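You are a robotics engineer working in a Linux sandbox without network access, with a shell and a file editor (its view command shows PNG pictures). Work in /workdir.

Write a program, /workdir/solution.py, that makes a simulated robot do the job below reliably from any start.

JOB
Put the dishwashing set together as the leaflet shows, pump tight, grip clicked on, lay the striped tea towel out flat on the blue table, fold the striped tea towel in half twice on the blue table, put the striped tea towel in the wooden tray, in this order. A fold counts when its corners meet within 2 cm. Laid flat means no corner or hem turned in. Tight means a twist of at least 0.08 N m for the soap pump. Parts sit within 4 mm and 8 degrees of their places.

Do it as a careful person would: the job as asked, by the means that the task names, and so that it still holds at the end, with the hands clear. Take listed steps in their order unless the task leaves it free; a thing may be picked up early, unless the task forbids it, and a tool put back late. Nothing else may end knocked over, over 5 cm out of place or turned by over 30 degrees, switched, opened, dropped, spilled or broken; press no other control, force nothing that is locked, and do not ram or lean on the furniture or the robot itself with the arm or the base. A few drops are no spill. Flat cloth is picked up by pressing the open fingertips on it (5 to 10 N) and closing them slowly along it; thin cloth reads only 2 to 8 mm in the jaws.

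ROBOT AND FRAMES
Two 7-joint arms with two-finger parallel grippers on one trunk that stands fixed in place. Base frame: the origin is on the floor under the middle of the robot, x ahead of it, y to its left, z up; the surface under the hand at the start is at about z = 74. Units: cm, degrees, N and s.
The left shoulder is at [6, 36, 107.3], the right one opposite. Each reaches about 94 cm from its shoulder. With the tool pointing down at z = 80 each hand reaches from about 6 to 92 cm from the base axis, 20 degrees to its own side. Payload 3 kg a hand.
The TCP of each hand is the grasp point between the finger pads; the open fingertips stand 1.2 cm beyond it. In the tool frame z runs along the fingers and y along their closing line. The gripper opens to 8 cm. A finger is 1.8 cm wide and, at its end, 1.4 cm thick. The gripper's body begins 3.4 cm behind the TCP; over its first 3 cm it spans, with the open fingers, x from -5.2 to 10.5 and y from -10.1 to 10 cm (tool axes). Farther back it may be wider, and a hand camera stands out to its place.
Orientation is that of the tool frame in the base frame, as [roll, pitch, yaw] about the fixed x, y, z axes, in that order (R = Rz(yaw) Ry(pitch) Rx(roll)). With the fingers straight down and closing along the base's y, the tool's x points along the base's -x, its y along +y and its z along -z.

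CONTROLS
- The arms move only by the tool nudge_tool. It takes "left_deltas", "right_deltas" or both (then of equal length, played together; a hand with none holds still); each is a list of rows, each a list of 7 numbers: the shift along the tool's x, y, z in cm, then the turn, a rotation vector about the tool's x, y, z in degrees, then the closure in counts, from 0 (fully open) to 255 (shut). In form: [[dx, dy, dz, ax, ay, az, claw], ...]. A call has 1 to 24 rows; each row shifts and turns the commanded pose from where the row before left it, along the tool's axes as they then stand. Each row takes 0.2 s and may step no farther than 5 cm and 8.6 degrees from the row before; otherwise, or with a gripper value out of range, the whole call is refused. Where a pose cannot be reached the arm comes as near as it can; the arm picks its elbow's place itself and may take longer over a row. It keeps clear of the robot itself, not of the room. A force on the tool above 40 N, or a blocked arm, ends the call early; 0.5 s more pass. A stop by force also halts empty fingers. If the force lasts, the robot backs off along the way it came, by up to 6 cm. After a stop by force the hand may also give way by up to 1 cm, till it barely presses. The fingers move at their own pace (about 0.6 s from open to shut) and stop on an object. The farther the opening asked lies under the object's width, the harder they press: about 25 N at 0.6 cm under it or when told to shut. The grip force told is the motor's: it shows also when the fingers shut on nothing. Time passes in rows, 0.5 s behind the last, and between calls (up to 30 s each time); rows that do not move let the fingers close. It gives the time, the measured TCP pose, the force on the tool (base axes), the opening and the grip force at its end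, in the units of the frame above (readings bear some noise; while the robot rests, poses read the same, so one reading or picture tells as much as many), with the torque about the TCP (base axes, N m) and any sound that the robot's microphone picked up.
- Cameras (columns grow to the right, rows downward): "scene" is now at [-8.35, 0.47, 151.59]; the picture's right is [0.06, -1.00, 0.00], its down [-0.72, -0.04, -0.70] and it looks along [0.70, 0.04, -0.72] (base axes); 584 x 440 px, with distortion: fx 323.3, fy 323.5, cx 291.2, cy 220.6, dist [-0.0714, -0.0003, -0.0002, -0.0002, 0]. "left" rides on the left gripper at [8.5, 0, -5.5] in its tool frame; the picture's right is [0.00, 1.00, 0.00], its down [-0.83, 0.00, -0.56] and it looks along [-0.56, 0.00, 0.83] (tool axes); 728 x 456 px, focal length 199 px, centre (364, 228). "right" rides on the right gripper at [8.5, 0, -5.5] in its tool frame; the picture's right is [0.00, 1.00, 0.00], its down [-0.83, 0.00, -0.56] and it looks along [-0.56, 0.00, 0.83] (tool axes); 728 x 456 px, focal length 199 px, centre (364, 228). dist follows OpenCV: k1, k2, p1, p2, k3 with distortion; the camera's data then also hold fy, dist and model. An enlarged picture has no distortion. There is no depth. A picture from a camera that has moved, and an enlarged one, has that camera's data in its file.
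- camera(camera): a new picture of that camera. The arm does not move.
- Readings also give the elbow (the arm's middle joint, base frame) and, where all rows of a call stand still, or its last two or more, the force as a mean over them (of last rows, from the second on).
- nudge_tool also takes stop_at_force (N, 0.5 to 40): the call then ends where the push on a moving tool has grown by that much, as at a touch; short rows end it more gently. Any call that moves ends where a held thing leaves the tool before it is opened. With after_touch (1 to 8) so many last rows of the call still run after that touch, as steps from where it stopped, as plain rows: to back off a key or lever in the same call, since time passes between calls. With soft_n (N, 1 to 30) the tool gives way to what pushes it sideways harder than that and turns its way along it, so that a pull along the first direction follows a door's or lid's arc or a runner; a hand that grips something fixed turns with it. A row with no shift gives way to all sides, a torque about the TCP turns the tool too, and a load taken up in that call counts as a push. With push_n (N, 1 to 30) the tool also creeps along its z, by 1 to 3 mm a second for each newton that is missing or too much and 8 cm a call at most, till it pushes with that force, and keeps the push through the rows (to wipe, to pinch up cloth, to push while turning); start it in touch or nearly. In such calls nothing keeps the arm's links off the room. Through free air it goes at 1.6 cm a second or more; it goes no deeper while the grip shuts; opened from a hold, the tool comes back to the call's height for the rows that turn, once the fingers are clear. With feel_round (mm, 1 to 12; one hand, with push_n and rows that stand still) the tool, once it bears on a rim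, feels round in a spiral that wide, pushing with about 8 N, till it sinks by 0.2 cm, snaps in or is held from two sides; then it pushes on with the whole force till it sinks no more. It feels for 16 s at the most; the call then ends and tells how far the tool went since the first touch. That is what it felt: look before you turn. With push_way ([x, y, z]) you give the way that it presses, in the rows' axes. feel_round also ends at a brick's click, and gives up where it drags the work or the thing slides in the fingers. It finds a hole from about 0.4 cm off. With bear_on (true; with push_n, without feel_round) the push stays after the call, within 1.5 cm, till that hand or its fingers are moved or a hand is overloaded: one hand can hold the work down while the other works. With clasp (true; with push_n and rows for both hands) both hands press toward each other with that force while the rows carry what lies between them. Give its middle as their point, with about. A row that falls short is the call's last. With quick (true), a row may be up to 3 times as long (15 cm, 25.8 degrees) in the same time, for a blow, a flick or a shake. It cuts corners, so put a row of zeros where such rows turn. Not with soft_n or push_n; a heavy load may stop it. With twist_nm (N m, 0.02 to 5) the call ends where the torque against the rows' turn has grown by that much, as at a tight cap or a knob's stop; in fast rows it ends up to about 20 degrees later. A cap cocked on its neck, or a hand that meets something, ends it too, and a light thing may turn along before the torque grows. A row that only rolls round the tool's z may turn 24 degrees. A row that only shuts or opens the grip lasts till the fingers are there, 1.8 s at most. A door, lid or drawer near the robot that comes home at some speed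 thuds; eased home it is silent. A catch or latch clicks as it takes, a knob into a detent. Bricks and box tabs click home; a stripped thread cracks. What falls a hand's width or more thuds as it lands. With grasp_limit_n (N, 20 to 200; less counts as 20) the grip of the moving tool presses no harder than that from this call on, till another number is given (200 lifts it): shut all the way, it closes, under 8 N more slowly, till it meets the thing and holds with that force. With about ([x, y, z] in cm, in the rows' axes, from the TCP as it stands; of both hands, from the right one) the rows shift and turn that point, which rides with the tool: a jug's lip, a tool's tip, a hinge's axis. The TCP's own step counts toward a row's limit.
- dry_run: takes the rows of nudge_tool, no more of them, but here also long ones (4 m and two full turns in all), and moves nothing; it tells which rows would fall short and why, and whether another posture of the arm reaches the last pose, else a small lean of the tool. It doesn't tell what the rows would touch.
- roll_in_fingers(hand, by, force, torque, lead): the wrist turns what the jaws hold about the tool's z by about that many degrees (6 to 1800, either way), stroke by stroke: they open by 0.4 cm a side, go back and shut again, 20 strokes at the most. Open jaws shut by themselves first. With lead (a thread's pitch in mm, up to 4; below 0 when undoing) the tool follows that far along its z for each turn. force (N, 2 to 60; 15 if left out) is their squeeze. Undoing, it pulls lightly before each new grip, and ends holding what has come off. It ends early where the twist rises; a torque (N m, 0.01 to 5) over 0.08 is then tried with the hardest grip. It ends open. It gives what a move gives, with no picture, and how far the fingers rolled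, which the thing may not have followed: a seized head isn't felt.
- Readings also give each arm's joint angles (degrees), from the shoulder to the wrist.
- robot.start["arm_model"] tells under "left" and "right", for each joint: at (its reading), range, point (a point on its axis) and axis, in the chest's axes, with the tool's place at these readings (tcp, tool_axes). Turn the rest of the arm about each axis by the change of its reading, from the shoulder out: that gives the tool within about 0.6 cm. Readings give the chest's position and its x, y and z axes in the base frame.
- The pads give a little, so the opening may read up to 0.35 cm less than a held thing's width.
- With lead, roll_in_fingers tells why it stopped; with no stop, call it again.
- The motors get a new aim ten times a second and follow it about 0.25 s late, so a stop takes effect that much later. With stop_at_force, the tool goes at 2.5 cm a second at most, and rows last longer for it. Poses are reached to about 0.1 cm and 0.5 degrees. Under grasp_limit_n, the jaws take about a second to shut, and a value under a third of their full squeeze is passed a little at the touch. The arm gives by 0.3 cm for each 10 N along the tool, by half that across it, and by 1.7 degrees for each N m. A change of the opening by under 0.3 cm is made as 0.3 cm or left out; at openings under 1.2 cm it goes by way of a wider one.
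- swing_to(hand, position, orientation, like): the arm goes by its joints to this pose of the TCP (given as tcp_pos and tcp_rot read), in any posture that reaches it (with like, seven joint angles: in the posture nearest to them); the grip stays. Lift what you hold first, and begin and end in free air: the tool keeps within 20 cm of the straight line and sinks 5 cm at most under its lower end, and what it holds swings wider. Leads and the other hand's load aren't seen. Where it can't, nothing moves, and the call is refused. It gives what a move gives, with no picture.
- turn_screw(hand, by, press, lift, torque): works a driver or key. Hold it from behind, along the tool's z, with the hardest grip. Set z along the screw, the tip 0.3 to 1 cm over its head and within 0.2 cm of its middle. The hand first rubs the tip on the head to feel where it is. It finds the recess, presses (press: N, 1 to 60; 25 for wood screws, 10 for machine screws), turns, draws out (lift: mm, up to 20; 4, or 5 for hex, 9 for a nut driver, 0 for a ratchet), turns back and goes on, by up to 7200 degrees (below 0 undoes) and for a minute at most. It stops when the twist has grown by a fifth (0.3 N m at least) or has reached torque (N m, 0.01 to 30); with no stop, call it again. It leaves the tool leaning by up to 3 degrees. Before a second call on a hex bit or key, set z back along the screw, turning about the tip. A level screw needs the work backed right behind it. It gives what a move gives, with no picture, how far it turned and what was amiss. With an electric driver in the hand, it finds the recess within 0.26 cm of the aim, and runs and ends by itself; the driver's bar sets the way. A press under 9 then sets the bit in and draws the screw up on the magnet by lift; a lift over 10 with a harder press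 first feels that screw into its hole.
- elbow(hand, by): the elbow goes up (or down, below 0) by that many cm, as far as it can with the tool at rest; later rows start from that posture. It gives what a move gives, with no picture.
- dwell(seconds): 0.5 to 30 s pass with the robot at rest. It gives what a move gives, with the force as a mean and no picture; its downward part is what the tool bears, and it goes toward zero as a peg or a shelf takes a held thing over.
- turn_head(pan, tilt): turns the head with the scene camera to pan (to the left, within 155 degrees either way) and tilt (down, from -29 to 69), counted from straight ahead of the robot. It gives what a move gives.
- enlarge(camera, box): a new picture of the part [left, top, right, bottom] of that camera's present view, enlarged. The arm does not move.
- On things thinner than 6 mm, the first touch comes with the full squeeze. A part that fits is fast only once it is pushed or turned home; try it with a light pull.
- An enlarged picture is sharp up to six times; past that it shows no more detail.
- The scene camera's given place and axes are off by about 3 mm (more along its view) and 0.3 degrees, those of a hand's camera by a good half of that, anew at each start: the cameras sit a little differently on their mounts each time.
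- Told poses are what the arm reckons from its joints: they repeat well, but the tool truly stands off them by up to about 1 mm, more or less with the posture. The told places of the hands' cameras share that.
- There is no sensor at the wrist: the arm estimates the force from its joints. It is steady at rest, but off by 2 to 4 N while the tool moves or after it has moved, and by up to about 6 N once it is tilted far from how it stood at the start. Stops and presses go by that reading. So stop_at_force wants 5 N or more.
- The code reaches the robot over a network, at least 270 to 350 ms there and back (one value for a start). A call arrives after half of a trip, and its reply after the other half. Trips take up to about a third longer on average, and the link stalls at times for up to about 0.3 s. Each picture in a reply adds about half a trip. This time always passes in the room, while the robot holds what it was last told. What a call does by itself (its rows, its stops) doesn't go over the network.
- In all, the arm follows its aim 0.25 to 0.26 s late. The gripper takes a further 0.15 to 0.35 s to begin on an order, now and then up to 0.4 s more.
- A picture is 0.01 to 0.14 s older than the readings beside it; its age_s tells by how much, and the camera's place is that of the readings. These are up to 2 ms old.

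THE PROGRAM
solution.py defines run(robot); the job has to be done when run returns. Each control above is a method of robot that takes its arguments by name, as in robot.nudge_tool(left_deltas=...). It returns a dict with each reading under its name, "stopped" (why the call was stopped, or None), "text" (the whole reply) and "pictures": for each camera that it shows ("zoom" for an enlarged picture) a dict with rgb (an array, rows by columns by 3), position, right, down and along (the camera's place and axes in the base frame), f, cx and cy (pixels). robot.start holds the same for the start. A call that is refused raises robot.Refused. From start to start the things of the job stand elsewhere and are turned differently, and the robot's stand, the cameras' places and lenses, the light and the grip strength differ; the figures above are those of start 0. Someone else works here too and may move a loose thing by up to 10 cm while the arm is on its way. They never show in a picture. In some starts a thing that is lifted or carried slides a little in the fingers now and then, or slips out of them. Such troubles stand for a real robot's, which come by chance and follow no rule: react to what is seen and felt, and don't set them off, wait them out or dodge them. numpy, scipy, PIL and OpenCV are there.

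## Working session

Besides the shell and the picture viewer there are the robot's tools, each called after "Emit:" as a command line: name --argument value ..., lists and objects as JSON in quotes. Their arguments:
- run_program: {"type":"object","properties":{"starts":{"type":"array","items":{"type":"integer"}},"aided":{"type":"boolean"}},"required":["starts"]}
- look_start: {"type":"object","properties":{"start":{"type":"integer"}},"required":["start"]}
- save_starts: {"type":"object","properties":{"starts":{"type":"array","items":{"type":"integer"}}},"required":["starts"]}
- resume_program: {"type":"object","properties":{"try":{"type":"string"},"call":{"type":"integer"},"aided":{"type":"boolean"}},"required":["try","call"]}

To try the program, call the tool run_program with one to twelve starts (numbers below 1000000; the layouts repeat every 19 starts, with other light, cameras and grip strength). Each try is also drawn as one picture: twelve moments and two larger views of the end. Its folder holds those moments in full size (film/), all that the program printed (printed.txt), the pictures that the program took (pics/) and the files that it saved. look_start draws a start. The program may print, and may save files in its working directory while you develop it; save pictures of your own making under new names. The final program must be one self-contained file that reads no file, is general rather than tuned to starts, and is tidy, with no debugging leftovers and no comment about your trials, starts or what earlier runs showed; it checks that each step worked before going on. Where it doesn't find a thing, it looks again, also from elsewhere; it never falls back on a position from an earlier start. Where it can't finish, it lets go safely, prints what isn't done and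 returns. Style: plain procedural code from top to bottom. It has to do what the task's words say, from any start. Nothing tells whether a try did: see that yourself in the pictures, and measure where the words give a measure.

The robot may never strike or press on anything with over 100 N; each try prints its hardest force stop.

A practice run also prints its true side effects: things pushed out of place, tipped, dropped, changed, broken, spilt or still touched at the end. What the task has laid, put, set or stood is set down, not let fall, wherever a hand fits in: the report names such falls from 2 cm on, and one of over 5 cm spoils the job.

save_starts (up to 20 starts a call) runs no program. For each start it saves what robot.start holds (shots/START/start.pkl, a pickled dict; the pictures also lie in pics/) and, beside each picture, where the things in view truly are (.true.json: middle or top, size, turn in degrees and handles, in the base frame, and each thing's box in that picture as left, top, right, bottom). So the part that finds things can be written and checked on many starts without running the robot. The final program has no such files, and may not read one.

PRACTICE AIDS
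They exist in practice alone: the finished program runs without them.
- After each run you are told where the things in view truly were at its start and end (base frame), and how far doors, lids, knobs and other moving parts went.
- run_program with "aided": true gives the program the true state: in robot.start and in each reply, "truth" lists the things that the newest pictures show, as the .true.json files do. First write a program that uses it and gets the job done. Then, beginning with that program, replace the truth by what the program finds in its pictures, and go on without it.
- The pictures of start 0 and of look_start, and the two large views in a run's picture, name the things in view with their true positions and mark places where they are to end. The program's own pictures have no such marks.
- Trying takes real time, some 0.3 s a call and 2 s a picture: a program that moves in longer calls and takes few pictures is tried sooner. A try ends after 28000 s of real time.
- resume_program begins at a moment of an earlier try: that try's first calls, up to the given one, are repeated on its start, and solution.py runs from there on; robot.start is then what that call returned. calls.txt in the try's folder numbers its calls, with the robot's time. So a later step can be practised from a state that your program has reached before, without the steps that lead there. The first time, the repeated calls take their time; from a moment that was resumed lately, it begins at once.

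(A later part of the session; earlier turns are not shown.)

View /workdir/v.png

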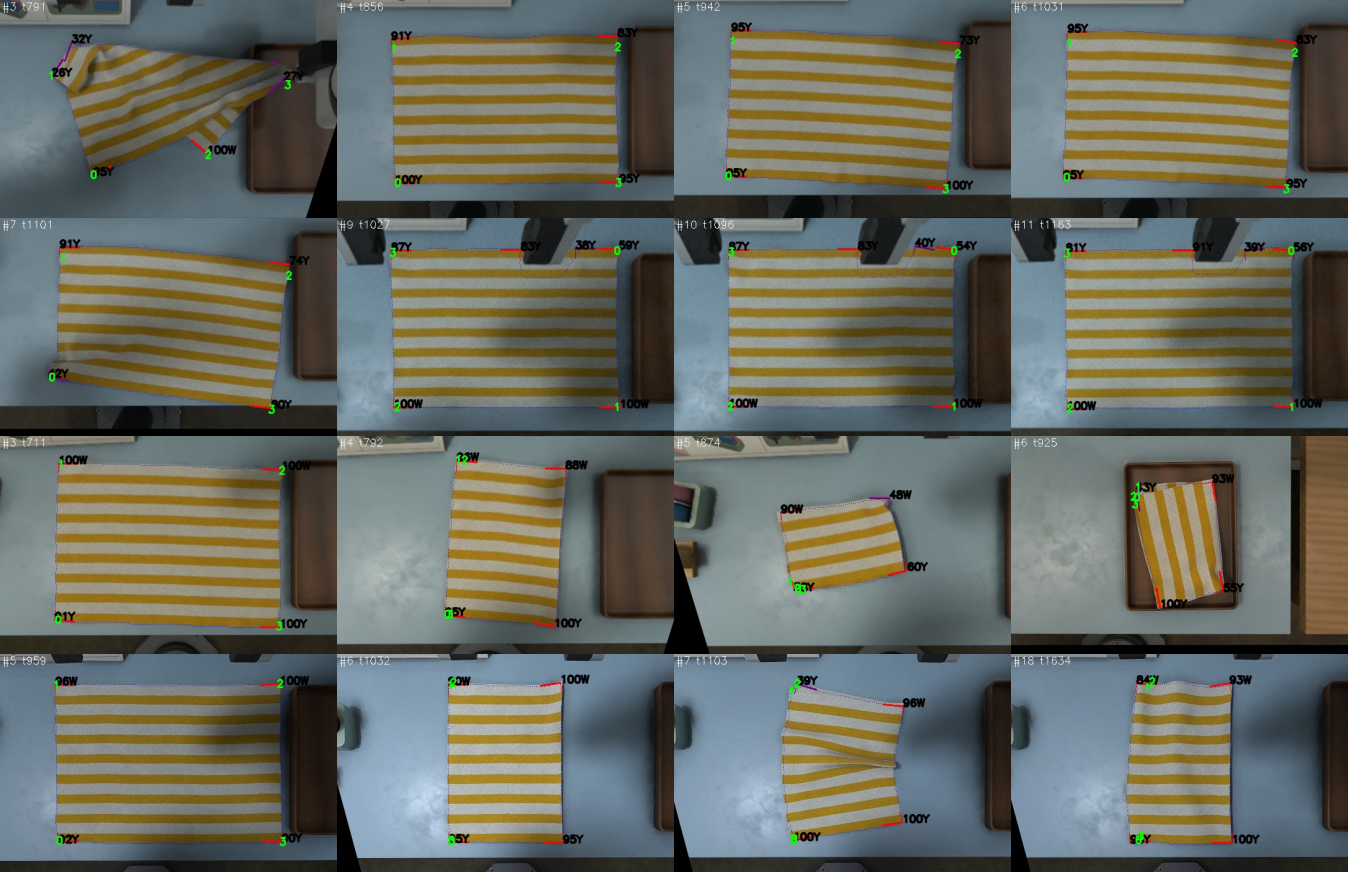

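```bash
cd /workdir && for d in runs/066_start*; do echo "== ${d##*t}: $(grep -E ' verify ' $d/log.txt | awk '{n=$3; i=4; if($4 !~ /^[0-9.-]/){n=$3 $4; i=5}; printf "%s %s; ", n,$i}')"; done; for s in 40 43 54 38; do grep -E "verify cake|lowered cake|above cake" runs/066_start$s/log.txt | cut -c1-170; done; echo; awk '$1>195' runs/066_start42/log.txt | grep -v trial | cut -c1-190; echo;  awk '$1>270' runs/066_start52/log.txt | grep -v trial| cut -c1-220
```

```text
== 38: insert 0.55; pinkpad 0.80; bluepad 0.64; bottle 0.43; pump 0.49; pump 0.54; cup 0.58; cake 0.63; brushhead 0.69; brushgrip 0.82; 
== 40: insert 0.55; pinkpad 0.74; bluepad 0.69; bottle 0.41; pump 0.53; pump 0.54; cup 0.55; cake 0.61; 
== 41: insert 0.49; pinkpad 0.79; bluepad 0.71; bottle 0.48; pump 0.46; pump 0.46; cup 0.38; cake 0.62; brushhead 0.64; brushgrip 0.77; 
== 42: insert 0.51; pinkpad 0.79; bluepad 0.74; bottle 0.45; 
== 43: insert 0.58; pinkpad 0.84; bluepad 0.74; bottle 0.48; pump 0.45; pump 0.54; cup 0.50; cake 0.57; 
== 45: insert 0.57; pinkpad 0.82; bluepad 0.73; bottle 0.38; pump 0.56; pump 0.47; cup 0.56; cake 0.66; brushhead 0.71; brushgrip 0.73; 
== 46: insert 0.59; pinkpad 0.80; bluepad 0.69; bottle 0.49; pump 0.61; pump 0.32; cup 0.53; cake 0.62; brushhead 0.68; brushgrip 0.82; 
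== 47: insert 0.48; pinkpad 0.77; bluepad 0.70; bottle 0.46; pump 0.61; pump 0.38; cup 0.50; cake 0.62; brushhead 0.74; brushgrip 0.72; 
== 50: insert 0.58; pinkpad 0.78; bluepad 0.73; bottle 0.46; pump 0.59; pump 0.42; cup 0.53; cake 0.66; brushhead 0.67; brushgrip 0.78; 
== 51: insert 0.57; pinkpad 0.77; bluepad 0.65; bottle 0.46; pump 0.59; pump 0.50; cup 0.57; cake 0.66; brushhead 0.72; brushgrip 0.80; 
== 52: insert 0.61; pinkpad 0.65; bluepad 0.77; bottle 0.54; 
== 54: insert 0.43; pinkpad 0.78; bluepad 0.76; bottle 0.47; pump 0.67; pump 0.59; cup 0.49; cake 0.48; 
 458.7 above cake [-1.40 0.30 6.80] yaw 203 tilt 1 F [1.1, 1.0, 1.0] 
 461.8 lowered cake 0.22 [-1.40 0.20 3.80] yaw 203 tilt 1 F [-0.3, 1.6, 4.6] 
 467.9 verify cake 0.61 e[-0.06 0.09 0.34] off [-0.08 -0.05 -0.34] lean 0.72 9
 493.9 above cake [-1.42 0.15 7.00] yaw 246 tilt 180 F [-1.2, 2.1, 1.8] 
 497.2 lowered cake 0.12 [-1.53 0.24 3.90] yaw 247 tilt 180 F [-0.7, 1.0, 2.7] stopped in row 11 (left hand): the force on the to
 502.9 verify cake 0.57 e[-0.12 -0.02 0.32] tilt180/0 off [-0.16 -0.06 -0.32] lean 0.68 4
 511.9 above cake [-1.20 -0.02 7.00] yaw -98 tilt 0 F [-0.5, -0.2, 2.8] 
 514.9 lowered cake 0.12 [-1.10 0.08 3.90] yaw -98 tilt 0 F [0.9, -2.3, 2.1] 
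 520.3 verify cake 0.48 e[0.21 0.03 0.01] off [-0.20 -0.15 -0.01] lean 0.62 5
 455.0 above cake [-1.30 -0.01 6.90] yaw 153 tilt 0 F [-1.6, 1.4, -1.9] 
 458.0 lowered cake 0.11 [-1.30 -0.01 3.90] yaw 153 tilt 0 F [1.5, 0.3, 0.1] 
 464.1 verify cake 0.63 e[0.05 0.03 0.39] off [-0.01 -0.11 -0.39] lean 0.71 6

 198.7 grip blue pad 3.55 17.4 q [19 25 11 137 -14 19 42]
 203.6 target organizer 0.63 e[-0.03 -0.12 0.00] y0.4
 203.6 held blue pad w 3.55 kin e[-0.09 -0.02 -0.04] y0.1 0.31 0.31 slide -0.04
 205.9 above blue pad [6.56 -1.67 11.30] yaw 181 tilt 0 F [-1.6, 0.4, -1.0] 
 213.0 lowered blue pad 0.07 [6.46 -1.68 3.90] yaw 180 tilt 0 F [-2.0, -0.3, -0.5] stopped in row 1 (left hand): the force on the too
 219.8 verify blue pad 0.74 e[0.05 -0.18 -0.05] y0.2 off [-0.11 -0.11 0.05] lean 0.75 0
 219.8 REAL 9 min
 219.8 seated blue pad [6.46 -1.68 3.90] yaw 180 tilt 0 F [-0.2, 1.8, -2.7] 
 219.8 plan bottle 3.59 [63 42 81 -40 -0 0] [48 61 82 -12 -0 0]
 225.1 recheck bottle 0.45 e[-0.09 -0.12 0.00]
 232.3 grip bottle 4.6 26.4 q [-12 28 5 122 -5 30 -42]
 237.2 target organizer 0.60 e[-0.03 -0.18 0.00] y0.4
 237.2 held bottle w 4.6 kin e[-0.14 -0.04 0.00] 0.29 0.29 slide 0.01
 239.6 above bottle [-7.50 -0.06 10.50] yaw 187 tilt 0 F [0.2, 1.2, -2.0] 
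 243.4 lowered bottle 0.12 [-7.50 -0.16 6.20] yaw 187 tilt 0 F [-0.2, 0.4, -1.5] 
 249.2 verify bottle 0.45 e[0.03 -0.09 -0.18] off [-0.16 0.00 0.18] lean 0.33 21
 249.2 REAL 10 min
 249.2 seated bottle [-7.60 -0.17 6.10] yaw 187 tilt 0 F [-0.7, 0.6, -0.5] 
 249.2 plan pump 2.57 [65 57 76 40 46 19] [48 61 85 -12 -55 0]
 257.5 recheck pump 0.57 e[0.00 -0.09 0.01] tilt102/102
 264.1 SETBACK the hand did not get to the pump
 264.1 recheck pump 0.57 e[-0.01 -0.10 -0.01] tilt102/102
 264.1 plan pump 2.61 [65 57 76 50 47 4] [48 61 85 -12 -55 0]
 267.5    ! nudge_tool  ['left hand out of reach, approached as far as the arm can: row 2 (row 2: the arm is stretched; short by 0.4 cm and 2.0 degrees)']
 267.5 recheck pump 0.57 e[-0.01 -0.10 -0.02] tilt102/102
 269.6    ! nudge_tool  ['left hand out of reach, approached as far as the arm can: row 2 (row 2: the arm is stretched; short by 0.4 cm and 3.0 degrees)']
 275.2 grip pump 3.47 25.4 q [-31 71 8 54 14 98 23]
 283.8 target bottle 0.11 e[-0.15 -0.27 1.08] tilt18/0
 288.0 find organizer 0.14 e[-1.07 0.43 -0.32] y54.5
 293.3 find organizer 0.19 e[0.44 -0.03 0.14] y-23.4
 299.2 find organizer 0.26 e[0.42 -0.03 0.13] y-22.5
 305.2 find organizer 0.17 e[-1.15 0.49 -0.35] y58.3
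 310.5 find organizer 0.06 e[-19.30 15.32 -5.72] y161.3
 315.5 find organizer 0.06 e[-2.80 -15.69 -0.89] y23.7
 319.9 find organizer 0.00 none
 323.4 find organizer 0.00 none
 326.2 find organizer 0.00 none
 326.2 SETBACK the organizer was not found
 334.0    ! nudge_tool stopped in row 17 (left hand): the force on the tool passed its limit at 40 N (the readings are from after the stop); the commande []
 342.0    ! nudge_tool  ['left hand out of reach, approached as far as the arm can: row 2 (row 2: the arm is stretched; short by 2.7 cm and 0.0 degrees)']
 349.6 END REAL 14 min

 270.2 above bottle [-7.70 0.10 10.60] yaw -268 tilt 0 F [1.6, -0.5, -0.6] 
 274.1 lowered bottle 0.02 [-7.60 0.00 6.10] yaw -269 tilt 0 F [1.9, 1.4, -0.1] 
 280.2 verify bottle 0.54 e[0.01 0.02 -0.15] off [-0.13 0.11 0.15] lean 0.50 4
 280.2 REAL 12 min
 280.2 seated bottle [-7.60 0.00 6.10] yaw -269 tilt 0 F [1.5, -0.2, -1.0] 
 280.2 plan pump 1.81 [42 12 76 -160 24 4] [71 58 85 -70 -78 0]
 290.1 recheck pump 0.64 e[-0.04 0.08 -0.06] tilt102/102
 297.1 grip pump 3.43 43.7 q [36 24 -3 142 -87 20 -42]
 306.3 target bottle 0.00 e[0.06 0.02 -0.28]
 312.7 find organizer 0.16 e[-3.91 -3.10 -1.22] y-39.9
 318.1    ! nudge_tool stopped in row 7 (left hand): the arm was blocked; the commanded pose is now the measured one []
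 318.1 SETBACK the left hand was stopped on its way: stopped in row 7 (left hand): the arm was blocked; the commanded pose is now the measured one
 331.8 recheck pump 0.64 e[-0.00 0.12 0.01] tilt102/102
 331.8 plan pump 1.81 [41 11 76 20 -24 -2] [71 58 85 10 78 0]
 342.4 recheck pump 0.59 e[-0.08 -0.08 0.04] tilt102/102
 349.9 grip pump 3.42 43.6 q [91 37 -37 151 30 -5 51]
 351.4 way 0.7 -18
 358.2    ! nudge_tool stopped in row 19 (left hand): the arm was blocked; the commanded pose is now the measured one ['left hand out of reach, approached as far as the arm can: row 19 (row 19: the arm is stretched; shor
 358.2 SETBACK the left hand was stopped on its way: stopped in row 19 (left hand): the arm was blocked; the commanded pose is now the measured one
 363.0    ! nudge_tool stopped in row 2 (left hand): the arm was blocked; the commanded pose is now the measured one []
 366.8    ! nudge_tool stopped in row 2 (left hand): the arm was blocked (hand on something outside); the commanded pose is now the measured one []
 366.8 END REAL 16 min
```

```bash
cd /workdir && cat src/b_models.py src/c_fit.py | head -190; ls runs/066_start40/pics | head -5; ls runs/066_start40/film
```

```text
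BOTTLE_WELL, CUP_WELL, SQUARE_WELL, WELL_FLOOR = -7.7, -1.3, 6.4, 1.0
PAD = model([solid([(0, 3.0, 1.05, 0.1), (0.2, 3.2, 1.25, 0.3), (4.8, 3.2, 1.25, 0.3), (5, 3.0, 1.05, 0.1)])])
MODELS = {
    "organizer": model([solid([(0, 11, 4.2, 1.2), (3, 11, 4.2, 1.2)])],
                       [ring(3, 2.6, 2.6, 2.6) + [BOTTLE_WELL, 0, 0], ring(3, 2.8, 2.8, 2.8) + [CUP_WELL, 0, 0],
                        ring(3, 3.65, 3.35, 0.02) + [SQUARE_WELL, 0, 0]]),
    "insert": model([box((-3.5, 3.5), (-3.2, 3.2), (0, 0.4)), box((-3.0, 3.0), (-0.15, 0.15), (0.4, 4.6))]),
    "pink pad": PAD,
    "blue pad": PAD,
    "bottle": model([solid([(0, 2.2), (0.2, 2.4), (7.0, 2.4), (7.6, 2.25), (8.2, 1.85)]),
                     solid([(8.2, 1.3), (10.2, 1.3)])], [ring(10.2, 1.15, 1.15, 1.15)]),
    "pump": model([solid([(-7, 0.14), (-6.75, 0.23), (0, 0.23)]), solid([(0, 1.8), (2.1, 1.8)]),
                   solid([(2.1, 0.75), (2.7, 0.75)]), solid([(2.7, 0.4), (4.0, 0.4)]), solid([(4.0, 1.1), (5, 1.1)]),
                   box((-0.38, 0.38), (1.0, 3.6), (4.3, 4.9), 0.1)]),
    "cup": model([solid([(0, 2.35), (0.25, 2.6), (2.9, 2.6)])], [ring(2.9, 2.35, 2.35, 2.35)]),
    "cake": model([solid([(0, 1.9), (0.2, 2.1), (1.2, 2.1)])]),
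    "brush head": model([solid([(0, 1.95), (0.2, 2.1), (2.4, 1.75)]), solid([(2.4, 2.0), (3.6, 2.0)]),
                         solid([(3.6, 0.45), (4.35, 0.45), (4.6, 0.25)])]),
    "brush grip": model([solid([(0, 1.2), (1.3, 1.2), (2.15, 1.8), (3.1, 1.8), (3.3, 1.65), (3.55, 1.2), (3.7, 0.5)])]),
    "stand": model([box((-3.4, 3.4), (-3.6, 3.6), (0, 0.8), 0.4), box((-3.4, 3.4), (-2.1, 2.1), (7.6, 8.5), 0.4),
                    box((-3.1, -2.2), (-1.8, 1.8), (0.8, 7.6)), box((2.2, 3.1), (-1.8, 1.8), (0.8, 7.6))],
                   [ring(8.5, 0.8, 0.8, 0.8)]),
    "tray": model([solid([(0, 14.5, 11, 1.2), (2.2, 14.5, 11, 1.2)])], spacing=1.0),
    "leaflet": model([solid([(0, 0.15, 21, 0.02), (29.7, 0.15, 21, 0.02)], turn(y=27))], spacing=1.0),
    "table": model([box((-30, 30), (-60, 60), (-2.0, 0))], spacing=2.0),
}


def hand_model(width):
    """What the hand's own camera sees of the hand, in the tool frame."""
    fingers = [box((-half, half), sorted([side * width / 2 - side * 0.1, side * (width / 2 + thickness)]), (back, front))
               for side in (-1, 1) for back, front, half, thickness in ((-0.7, 1.25, 1.0, 1.6), (-3.4, -0.7, 1.2, 2.6))]
    return model(fingers + [box((-1.9, 1.9), (-10, 10), (-5, -3.3))], spacing=2.0)


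# The mean and the spread of each thing's shades, counted from the table's.
COLOURS = {
    "table": ((-0.05, 0.0, 0.0), (0.3, 0.025, 0.03)),
    "organizer": ((-0.15, 0.015, -0.15), (0.4, 0.03, 0.05)),
    "insert": ((-0.15, 0.115, -0.12), (0.7, 0.03, 0.035)),
    "pink pad": ((-0.3, 0.52, -0.21), (0.4, 0.11, 0.06)),
    "blue pad": ((-0.5, -0.3, 0.38), (0.4, 0.12, 0.11)),
    "bottle": ((-0.95, 0.43, -0.45), (0.4, 0.16, 0.25)),
    "pump": ((-1.2, 0.09, -0.09), (0.35, 0.06, 0.07)),
    "cup": ((-0.1, 0.135, -0.17), (0.35, 0.035, 0.04)),
    "cake": ((0.05, 0.07, -0.41), (0.35, 0.04, 0.07)),
    "brush head": ((-0.35, 0.3, -0.54), (0.35, 0.08, 0.1)),
    "brush grip": ((-0.75, 0.33, -0.38), (0.3, 0.08, 0.1)),
    "stand": ((-0.4, 0.33, -0.55), (0.45, 0.07, 0.09)),
    "yellow": ((-0.35, 0.37, -1.25), (0.35, 0.06, 0.2)),
    "tray": ((-0.7, 0.37, -0.44), (0.3, 0.07, 0.09)),
}

# The ways in which each thing stands or lies: a rotation, and the headings that look different.
UPRIGHT = np.eye(4)
ROUND, HALF_TURN, FULL_TURN = [0], range(0, 180, 15), range(0, 360, 15)
RESTS = {
    "organizer": [(UPRIGHT, range(0, 360, 6))],
    "insert": [(UPRIGHT, HALF_TURN)],
    "pink pad": [(UPRIGHT, HALF_TURN)],
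    "blue pad": [(UPRIGHT, HALF_TURN)],
    "bottle": [(UPRIGHT, ROUND)],
    "pump": [(turn(y=102.3) @ turn(z=roll), FULL_TURN) for roll in (-13.5, 193.5)],
    "cup": [(UPRIGHT, ROUND)],
    "cake": [(UPRIGHT, ROUND)],
    "brush head": [(UPRIGHT, ROUND)],
    "brush grip": [(UPRIGHT, ROUND)],
    "stand": [(UPRIGHT, HALF_TURN)],
    "tray": [(UPRIGHT, range(0, 180, 6))],
}
FALLEN_OVER = {"insert": turn(x=54), "pink pad": turn(x=90), "blue pad": turn(x=90), "bottle": turn(y=90),
               "cup": turn(y=90), "brush head": turn(y=91.7), "brush grip": turn(y=82)}


# ---------------------------------------------------------------- fitting shapes to pictures

def project(view, points):
    offset = np.asarray(points, float) - view["position"]
    depth = np.maximum(offset @ view["along"], 0.1)
    return np.stack([view["cx"] + view["f"] * (offset @ view["right"]) / depth,
                     view["cy"] + view["f"] * (offset @ view["down"]) / depth], -1)


def inside(view, pixels, margin=2):
    height, width = view["rgb"].shape[:2]
    return ((pixels >= margin) & (pixels < [width - margin, height - margin])).all(-1)


def sample(image, pixels, border=cv2.BORDER_REPLICATE):
    """The image at a 2-d array of pixel places."""
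    return cv2.remap(image, (pixels - 0.5).astype(np.float32), None, cv2.INTER_LINEAR, borderMode=border)


def shades(rgb):
    """Logarithmic brightness, red against green, and blue against both."""
    red, green, blue = np.moveaxis(np.log(cv2.GaussianBlur(rgb.astype(np.float32), (0, 0), 1.0) + 12), -1, 0)
    return np.dstack([(red + green + blue) / 3, red - green, blue - (red + green) / 2])


def unhidden(view, points, bodies):
    """Which of the points the camera sees past the bodies, each (model, frame)."""
    steps = np.r_[0.25:3:0.15, 3:15:0.4]
    rays = points[:, None] + unit(view["position"] - points)[:, None] * steps[:, None]
    seen = inside(view, project(view, points))
    for shape, frame in bodies:
        local = apply(inverse(frame), rays)
        near = ((local > shape["points"].min(0) - 0.1) & (local < shape["points"].max(0) + 0.1)).all(-1)
        hit = np.zeros(near.shape, bool)
        hit[near] = distance(shape["solids"], local[near]) < -0.03
        seen &= ~hit.any(1)
    return seen


def outline(view, shape, frame, others=()):
    """Points on the edges that a thing shows to the camera, and the edges' directions."""
    eye = apply(inverse(frame), view["position"])
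    starts = list(shape["lines"])
    ends = [np.roll(line, -1, 0) for line in shape["lines"]]
    for body in shape["solids"]:
        rings, normals = body["rings"], body["normals"]
        front = ((eye - body["middles"]) * normals).sum(-1) > 0
        sharp = (normals[1:] * normals[:-1]).sum(-1) < 0.5
        around = (front[1:] != front[:-1]) | (sharp & front[1:])
        upward = front != np.roll(front, 1, 1)
        starts += [rings[1:-1][around], rings[:-1][upward]]
        ends += [np.roll(rings, -1, 1)[1:-1][around], rings[1:][upward]]
    spacing = np.ptp(shape["points"], axis=0).max() / 35
    points, ways = along_segments(np.concatenate(starts), np.concatenate(ends), spacing)
    points, ways = apply(frame, points), ways @ frame[:3, :3].T
    seen = unhidden(view, points, [(shape, frame), *others])
    return points[seen], ways[seen]


def edge_profiles(view, points, ways, reach):
    """How edge-like the picture is across each outline point, within reach (cm) to either side."""
    pixels = project(view, points)
    tangent = unit(project(view, points + 0.01 * ways) - pixels)
    normal = tangent[:, ::-1] * [1, -1]
    scale = view["f"] / np.median((points - view["position"]) @ view["along"])
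    step = max(0.5, reach * scale / 40)
    offsets = np.arange(-40, 41) * step
    strip = sum(sample(view["shades"], pixels[:, None] + normal[:, None] * offsets[:, None] + tangent[:, None] * side)
                for side in (-2, 0, 2)) / 3
    slope = ndimage.gaussian_filter1d(strip, 1.0, axis=1, order=1) / step
    strength = np.linalg.norm(slope * [1.0, 2.0, 2.0], axis=-1)
    strongest = ndimage.maximum_filter1d(strength, int(max(0.2 * scale, 6) / step) | 1, axis=1)
    return strength / (strongest + 0.012), normal / step


def moved(frame, ways, amounts):
    """The frame after shifts along, and turns about, axes through its origin: each way is 6 numbers."""
    step = np.asarray(amounts) @ np.asarray(ways, float)
    return shift(*frame[:3, 3] + step[:3]) @ turn(*step[3:]) @ shift(*-frame[:3, 3]) @ frame


def fit(views, shape, frame, ways, others=(), spreads=(1.0, 0.4, 0.15)):
    """Moves the frame by about the ways till the outline lies on edges. Gives it, and the share that does."""
    quality = 0.0
    for spread in spreads:
        tables, slopes = [], []
        for view in views:
            points, directions = outline(view, shape, frame, [*others, *view["blockers"]])
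            if len(points) < 8:
                continue
            motions = np.array([apply(moved(frame, [way], [0.01]) @ inverse(frame), points) for way in ways])
            reach = 250 * spread * np.linalg.norm(motions - points, axis=-1).max()
            table, normal = edge_profiles(view, points, directions, reach)
            tables.append(table)
            slopes.append(100 * ((project(view, motions) - project(view, points)) * normal).sum(-1))
        if not tables:
            return frame, 0.0
        table, slope = np.concatenate(tables), np.concatenate(slopes, axis=1)
        rows = np.arange(len(table))
        best, sigma = np.zeros(len(ways)), np.full(len(ways), spread)
        for blur in (2.5, 2.0, 1.5, 1.0, 0.7, 0.5, 0.5):
            trials = best + sigma * RANDOM.standard_normal((400, len(ways)))
            trials[0] = best
            smooth = ndimage.gaussian_filter1d(table, blur, axis=1)
            score = smooth[rows, np.clip(np.rint(trials @ slope) + 40, 0, 80).astype(int)].mean(1)
            elite = trials[np.argsort(0.002 * (trials ** 2).sum(1) / spread ** 2 - score)[:16]]
            best, sigma = elite[:6].mean(0), elite.std(0) + 0.02 * spread
        frame = moved(frame, ways, best)
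        quality = table[rows, np.clip(np.rint(best @ slope) + 40, 0, 80).astype(int)].mean()
    return frame, quality


000_left.json
000_left.png
000_right.json
000_right.png
000_scene.json
00_0s.png
01_69s.png
02_91s.png
03_132s.png
04_191s.png
05_278s.png
06_354s.png
07_490s.png
08_677s.png
09_882s.png
10_982s.png
11_1131s.png
```

```bash
cd /workdir && wc -l src/*.py dev/full.py dev/aid.py dev/towel.py && cat mk.sh && cat src/a_geom.py src/d_motion.py
```

```text
   130 src/a_geom.py
    74 src/b_models.py
   112 src/c_fit.py
   178 src/c_gfind.py
   111 src/d_motion.py
    78 src/e_plan.py
    10 src/f_atowel.py
   165 src/f_look.py
   251 src/g_take.py
   295 src/h_set.py
   143 src/i_cloth.py
   307 src/j_spread.py
   207 src/k_fold.py
    28 src/l_run.py
    31 dev/full.py
    78 dev/aid.py
    97 dev/towel.py
  2295 total
#!/bin/bash
# usage: ./mk.sh abcde [extra files]
cd /workdir; p=$1; shift
cat $(ls src/[$p]_*.py) "$@" > solution.py && python -m py_compile solution.py && wc -l solution.py
import re
from collections import namedtuple

import cv2
import numpy as np
from scipy import ndimage
from scipy.spatial import cKDTree
from scipy.spatial.transform import Rotation

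TABLE = 74.0
RANDOM = np.random.default_rng(0)


# ---------------------------------------------------------------- frames (4 x 4, cm and degrees)

def shift(x=0.0, y=0.0, z=0.0):
    frame = np.eye(4)
    frame[:3, 3] = x, y, z
    return frame


def turn(x=0.0, y=0.0, z=0.0):
    """The frame turned by a rotation vector."""
    frame = np.eye(4)
    frame[:3, :3] = Rotation.from_rotvec([x, y, z], degrees=True).as_matrix()
    return frame


def inverse(frame):
    return np.linalg.inv(frame)


def apply(frame, points):
    return np.asarray(points, float) @ frame[:3, :3].T + frame[:3, 3]


def unit(vectors):
    return vectors / (np.linalg.norm(vectors, axis=-1, keepdims=True) + 1e-9)


def wrap(angle, period=360.0):
    return (angle + period / 2) % period - period / 2


def heading(vector):
    return np.degrees(np.arctan2(vector[1], vector[0]))


def rotation_vector(frame):
    return Rotation.from_matrix(frame[:3, :3]).as_rotvec(degrees=True)


def pointing_down(position, yaw=0.0, tilt=0.0, side=0.0):
    """A tool pose. At yaw 0 the camera is on the robot's side; a tilt above 0 raises the camera."""
    return shift(*position) @ turn(z=yaw) @ turn(y=180) @ turn(y=tilt) @ turn(x=side)


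# ---------------------------------------------------------------- shapes

RING_ANGLES = np.radians(np.concatenate([90 * k + np.linspace(0, 90, 9) for k in range(4)]))
RING_CORNERS = np.repeat([[1, 1], [-1, 1], [-1, -1], [1, -1]], 9, axis=0)


def ring(z, half_x, half_y, radius):
    """The points round a level rectangle with rounded corners."""
    flat = RING_CORNERS * [half_x - radius, half_y - radius] + radius * np.c_[np.cos(RING_ANGLES), np.sin(RING_ANGLES)]
    return np.c_[flat, np.full(len(flat), z)]


def solid(sections, place=np.eye(4)):
    """A body through cross-sections of rising z, each (z, radius) or (z, half x, half y, corner radius)."""
    sections = np.array([(z, *size) if len(size) == 3 else (z, *size * 3) for z, *size in sections], float)
    capped = [(sections[0, 0], 0, 0, 0), *sections, (sections[-1, 0], 0, 0, 0)]
    rings = np.array([ring(*section) for section in capped])
    angles = RING_ANGLES + wrap(np.roll(RING_ANGLES, -1) - RING_ANGLES, 2 * np.pi) / 2
    outward = np.c_[np.cos(angles), np.sin(angles), 0 * angles]
    middles = (rings + np.roll(rings, -1, 1)) / 2
    rise = np.diff(middles, axis=0)
    normals = unit(outward * rise[..., 2:] - [0, 0, 1] * (rise * outward).sum(-1, keepdims=True))
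    return dict(sections=sections, inward=inverse(place), rings=apply(place, rings),
                normals=normals @ place[:3, :3].T, middles=apply(place, (middles[1:] + middles[:-1]) / 2))


def box(x, y, z, radius=0.02):
    half = (x[1] - x[0]) / 2, (y[1] - y[0]) / 2, radius
    return solid([(z[0], *half), (z[1], *half)], shift(np.mean(x), np.mean(y)))


def distance(solids, points):
    """About how far the points lie outside the solids (below 0: inside)."""
    nearest = np.full(points.shape[:-1], np.inf)
    for body in solids:
        x, y, z = np.moveaxis(apply(body["inward"], points), -1, 0)
        heights = body["sections"][:, 0]
        half_x, half_y, radius = (np.interp(z, heights, body["sections"][:, k]) for k in (1, 2, 3))
        dx, dy = np.abs(x) - half_x + radius, np.abs(y) - half_y + radius
        flat = np.hypot(np.maximum(dx, 0), np.maximum(dy, 0)) + np.minimum(np.maximum(dx, dy), 0) - radius
        dz = np.maximum(heights[0] - z, z - heights[-1])
        outside = np.hypot(np.maximum(flat, 0), np.maximum(dz, 0))
        nearest = np.minimum(nearest, outside + np.minimum(np.maximum(flat, dz), 0))
    return nearest


def along_segments(starts, ends, spacing):
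    """Evenly spaced points on line segments, and the segments' directions there."""
    lengths = np.linalg.norm(ends - starts, axis=1)
    total = np.cumsum(lengths)
    marks = np.arange(spacing / 2, total[-1], spacing)
    index = np.searchsorted(total, marks)
    ways = unit(ends - starts)[index]
    return ends[index] - ways * (total[index] - marks)[:, None], ways


def surface(solids, spacing):
    """Points all over the solids."""
    points = []
    for body in solids:
        for lower, upper in zip(body["rings"], body["rings"][1:]):
            for share in np.linspace(0, 1, int(np.linalg.norm(upper - lower, axis=1).max() / spacing) + 2):
                loop = lower + share * (upper - lower)
                points += [loop[::9], along_segments(loop, np.roll(loop, -1, 0), spacing)[0]]
    points = np.concatenate(points)
    return points[np.unique(np.round(points / spacing * 1.5), axis=0, return_index=True)[1]]


def model(solids, lines=(), spacing=0.5):
    """A thing's shape, from its foot up. Lines are rims that show on its faces."""
    return dict(solids=solids, lines=list(lines), points=surface(solids, spacing))


# ---------------------------------------------------------------- moving the arms

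SHOULDERS = {"left": np.array([6.0, 36.0]), "right": np.array([6.0, -36.0])}
SHOULDER_HEIGHT = 107.3
EASY_YAW = {"left": -45.0, "right": 45.0}
state = {"robot": None, "reading": None, "claw": {"left": 0, "right": 0}, "heard": "", "hold": None}


class Setback(Exception):
    """A step did not work as it should."""


def command(name, **arguments):
    try:
        reply = getattr(state["robot"], name)(**arguments)
    except state["robot"].Refused as refusal:
        raise Setback(f"a move was refused: {refusal}") from None
    if "left_tcp_pos" in reply:
        state["reading"] = reply
        state["heard"] += "".join(line for line in reply["text"].splitlines() if line.startswith("heard"))
    return reply


def tool(hand):
    frame = shift(*state["reading"][hand + "_tcp_pos"])
    frame[:3, :3] = Rotation.from_euler("xyz", state["reading"][hand + "_tcp_rot"], degrees=True).as_matrix()
    return frame


def opening(hand):
    return state["reading"][hand + "_grip_width"]


def raised(frame, height):
    return shift(z=height) @ frame


def wrist_turn(hand, frame):
    """How far the pose's yaw lies from the middle of the wrist's range."""
    return wrap(heading(frame[:3, 1]) - 90 - heading(frame[:2, 3] - SHOULDERS[hand]) - EASY_YAW[hand])


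def arm_stretch(hand, frame):
    """How far the wrist is from the shoulder at this pose. The arm manages about 21 to 71 cm."""
    x, y, z = apply(inverse(frame), [*SHOULDERS[hand], SHOULDER_HEIGHT])
    return np.hypot(np.hypot(x, y) - 8.8, z + 20.7)


def pose_numbers(hand, frame):
    """The position, yaw, tilt and side tilt of a pose, with the yaw counted within the wrist's range."""
    yaw, tilt, side = Rotation.from_matrix((frame @ turn(y=180))[:3, :3]).as_euler("ZYX", degrees=True)
    middle = heading(frame[:2, 3] - SHOULDERS[hand]) + EASY_YAW[hand]
    return np.r_[frame[:3, 3], middle + wrap(yaw - middle), tilt, -side]


def between(hand, start, goal, step=4.5, count=None):
    """Evenly spaced poses after start, up to goal."""
    first, last = pose_numbers(hand, start), pose_numbers(hand, goal)
    change = last - first
    count = count or int(max(np.linalg.norm(change[:3]) / step, np.abs(change[3:]).sum() / 8)) + 1
    return [pointing_down(numbers[:3], *numbers[3:]) for numbers in np.linspace(first, last, count + 1)[1:]]


def through(hand, goals, step=4.5):
    """Poses from the present one through all the goals."""
    stops = [tool(hand), *goals]
    return [pose for start, goal in zip(stops, stops[1:]) for pose in between(hand, start, goal, step)]


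def rows_for(hand, poses):
    steps = [inverse(start) @ goal for start, goal in zip([tool(hand), *poses], poses)]
    return [[*map(float, step[:3, 3]), *map(float, rotation_vector(step)), state["claw"][hand]] for step in steps]


def play(paths, **options):
    """Sends each hand along its poses. Gives why it stopped early, or None."""
    for first in range(0, len(next(iter(paths.values()))), 24):
        rows = {hand + "_deltas": rows_for(hand, poses[first:first + 24]) for hand, poses in paths.items()}
        for row, *_ in rows.values():
            row[:6] = (row[:6] / np.max([1, np.linalg.norm(row[:3]) / 4.9, np.linalg.norm(row[3:6]) / 8.5])).tolist()
        stopped = command("nudge_tool", **rows, **options)["stopped"]
        if stopped:
            return stopped
    return None


def move(hand, *goals, step=4.5, **options):
    return play({hand: through(hand, goals, step)}, **options)


def claw_for(width):
    return int(round(np.clip(255 * (1 - width / 8), 0, 255)))


def set_fingers(hand, width, **options):
    state["claw"][hand] = claw_for(width)
    command("nudge_tool", **{hand + "_deltas": [[0, 0, 0, 0, 0, 0, state["claw"][hand]]]}, **options)
    return opening(hand)


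def trial_shortfall(stops):
    """By how much the hands would miss their way if they went through the stops together."""
    paths = {hand: [tool(hand)] for hand in stops[0]}
    for goals in stops:
        for hand, goal in goals.items():
            paths[hand] += between(hand, paths[hand][-1], goal, count=24 // len(stops))
    reply = state["robot"].dry_run(**{hand + "_deltas": rows_for(hand, poses[1:]) for hand, poses in paths.items()})["text"]
    note("trial", reply.replace("\n", " | ")[:300])
    return sum(map(float, re.findall(r"short by ([\d.]+) cm", reply)))
```

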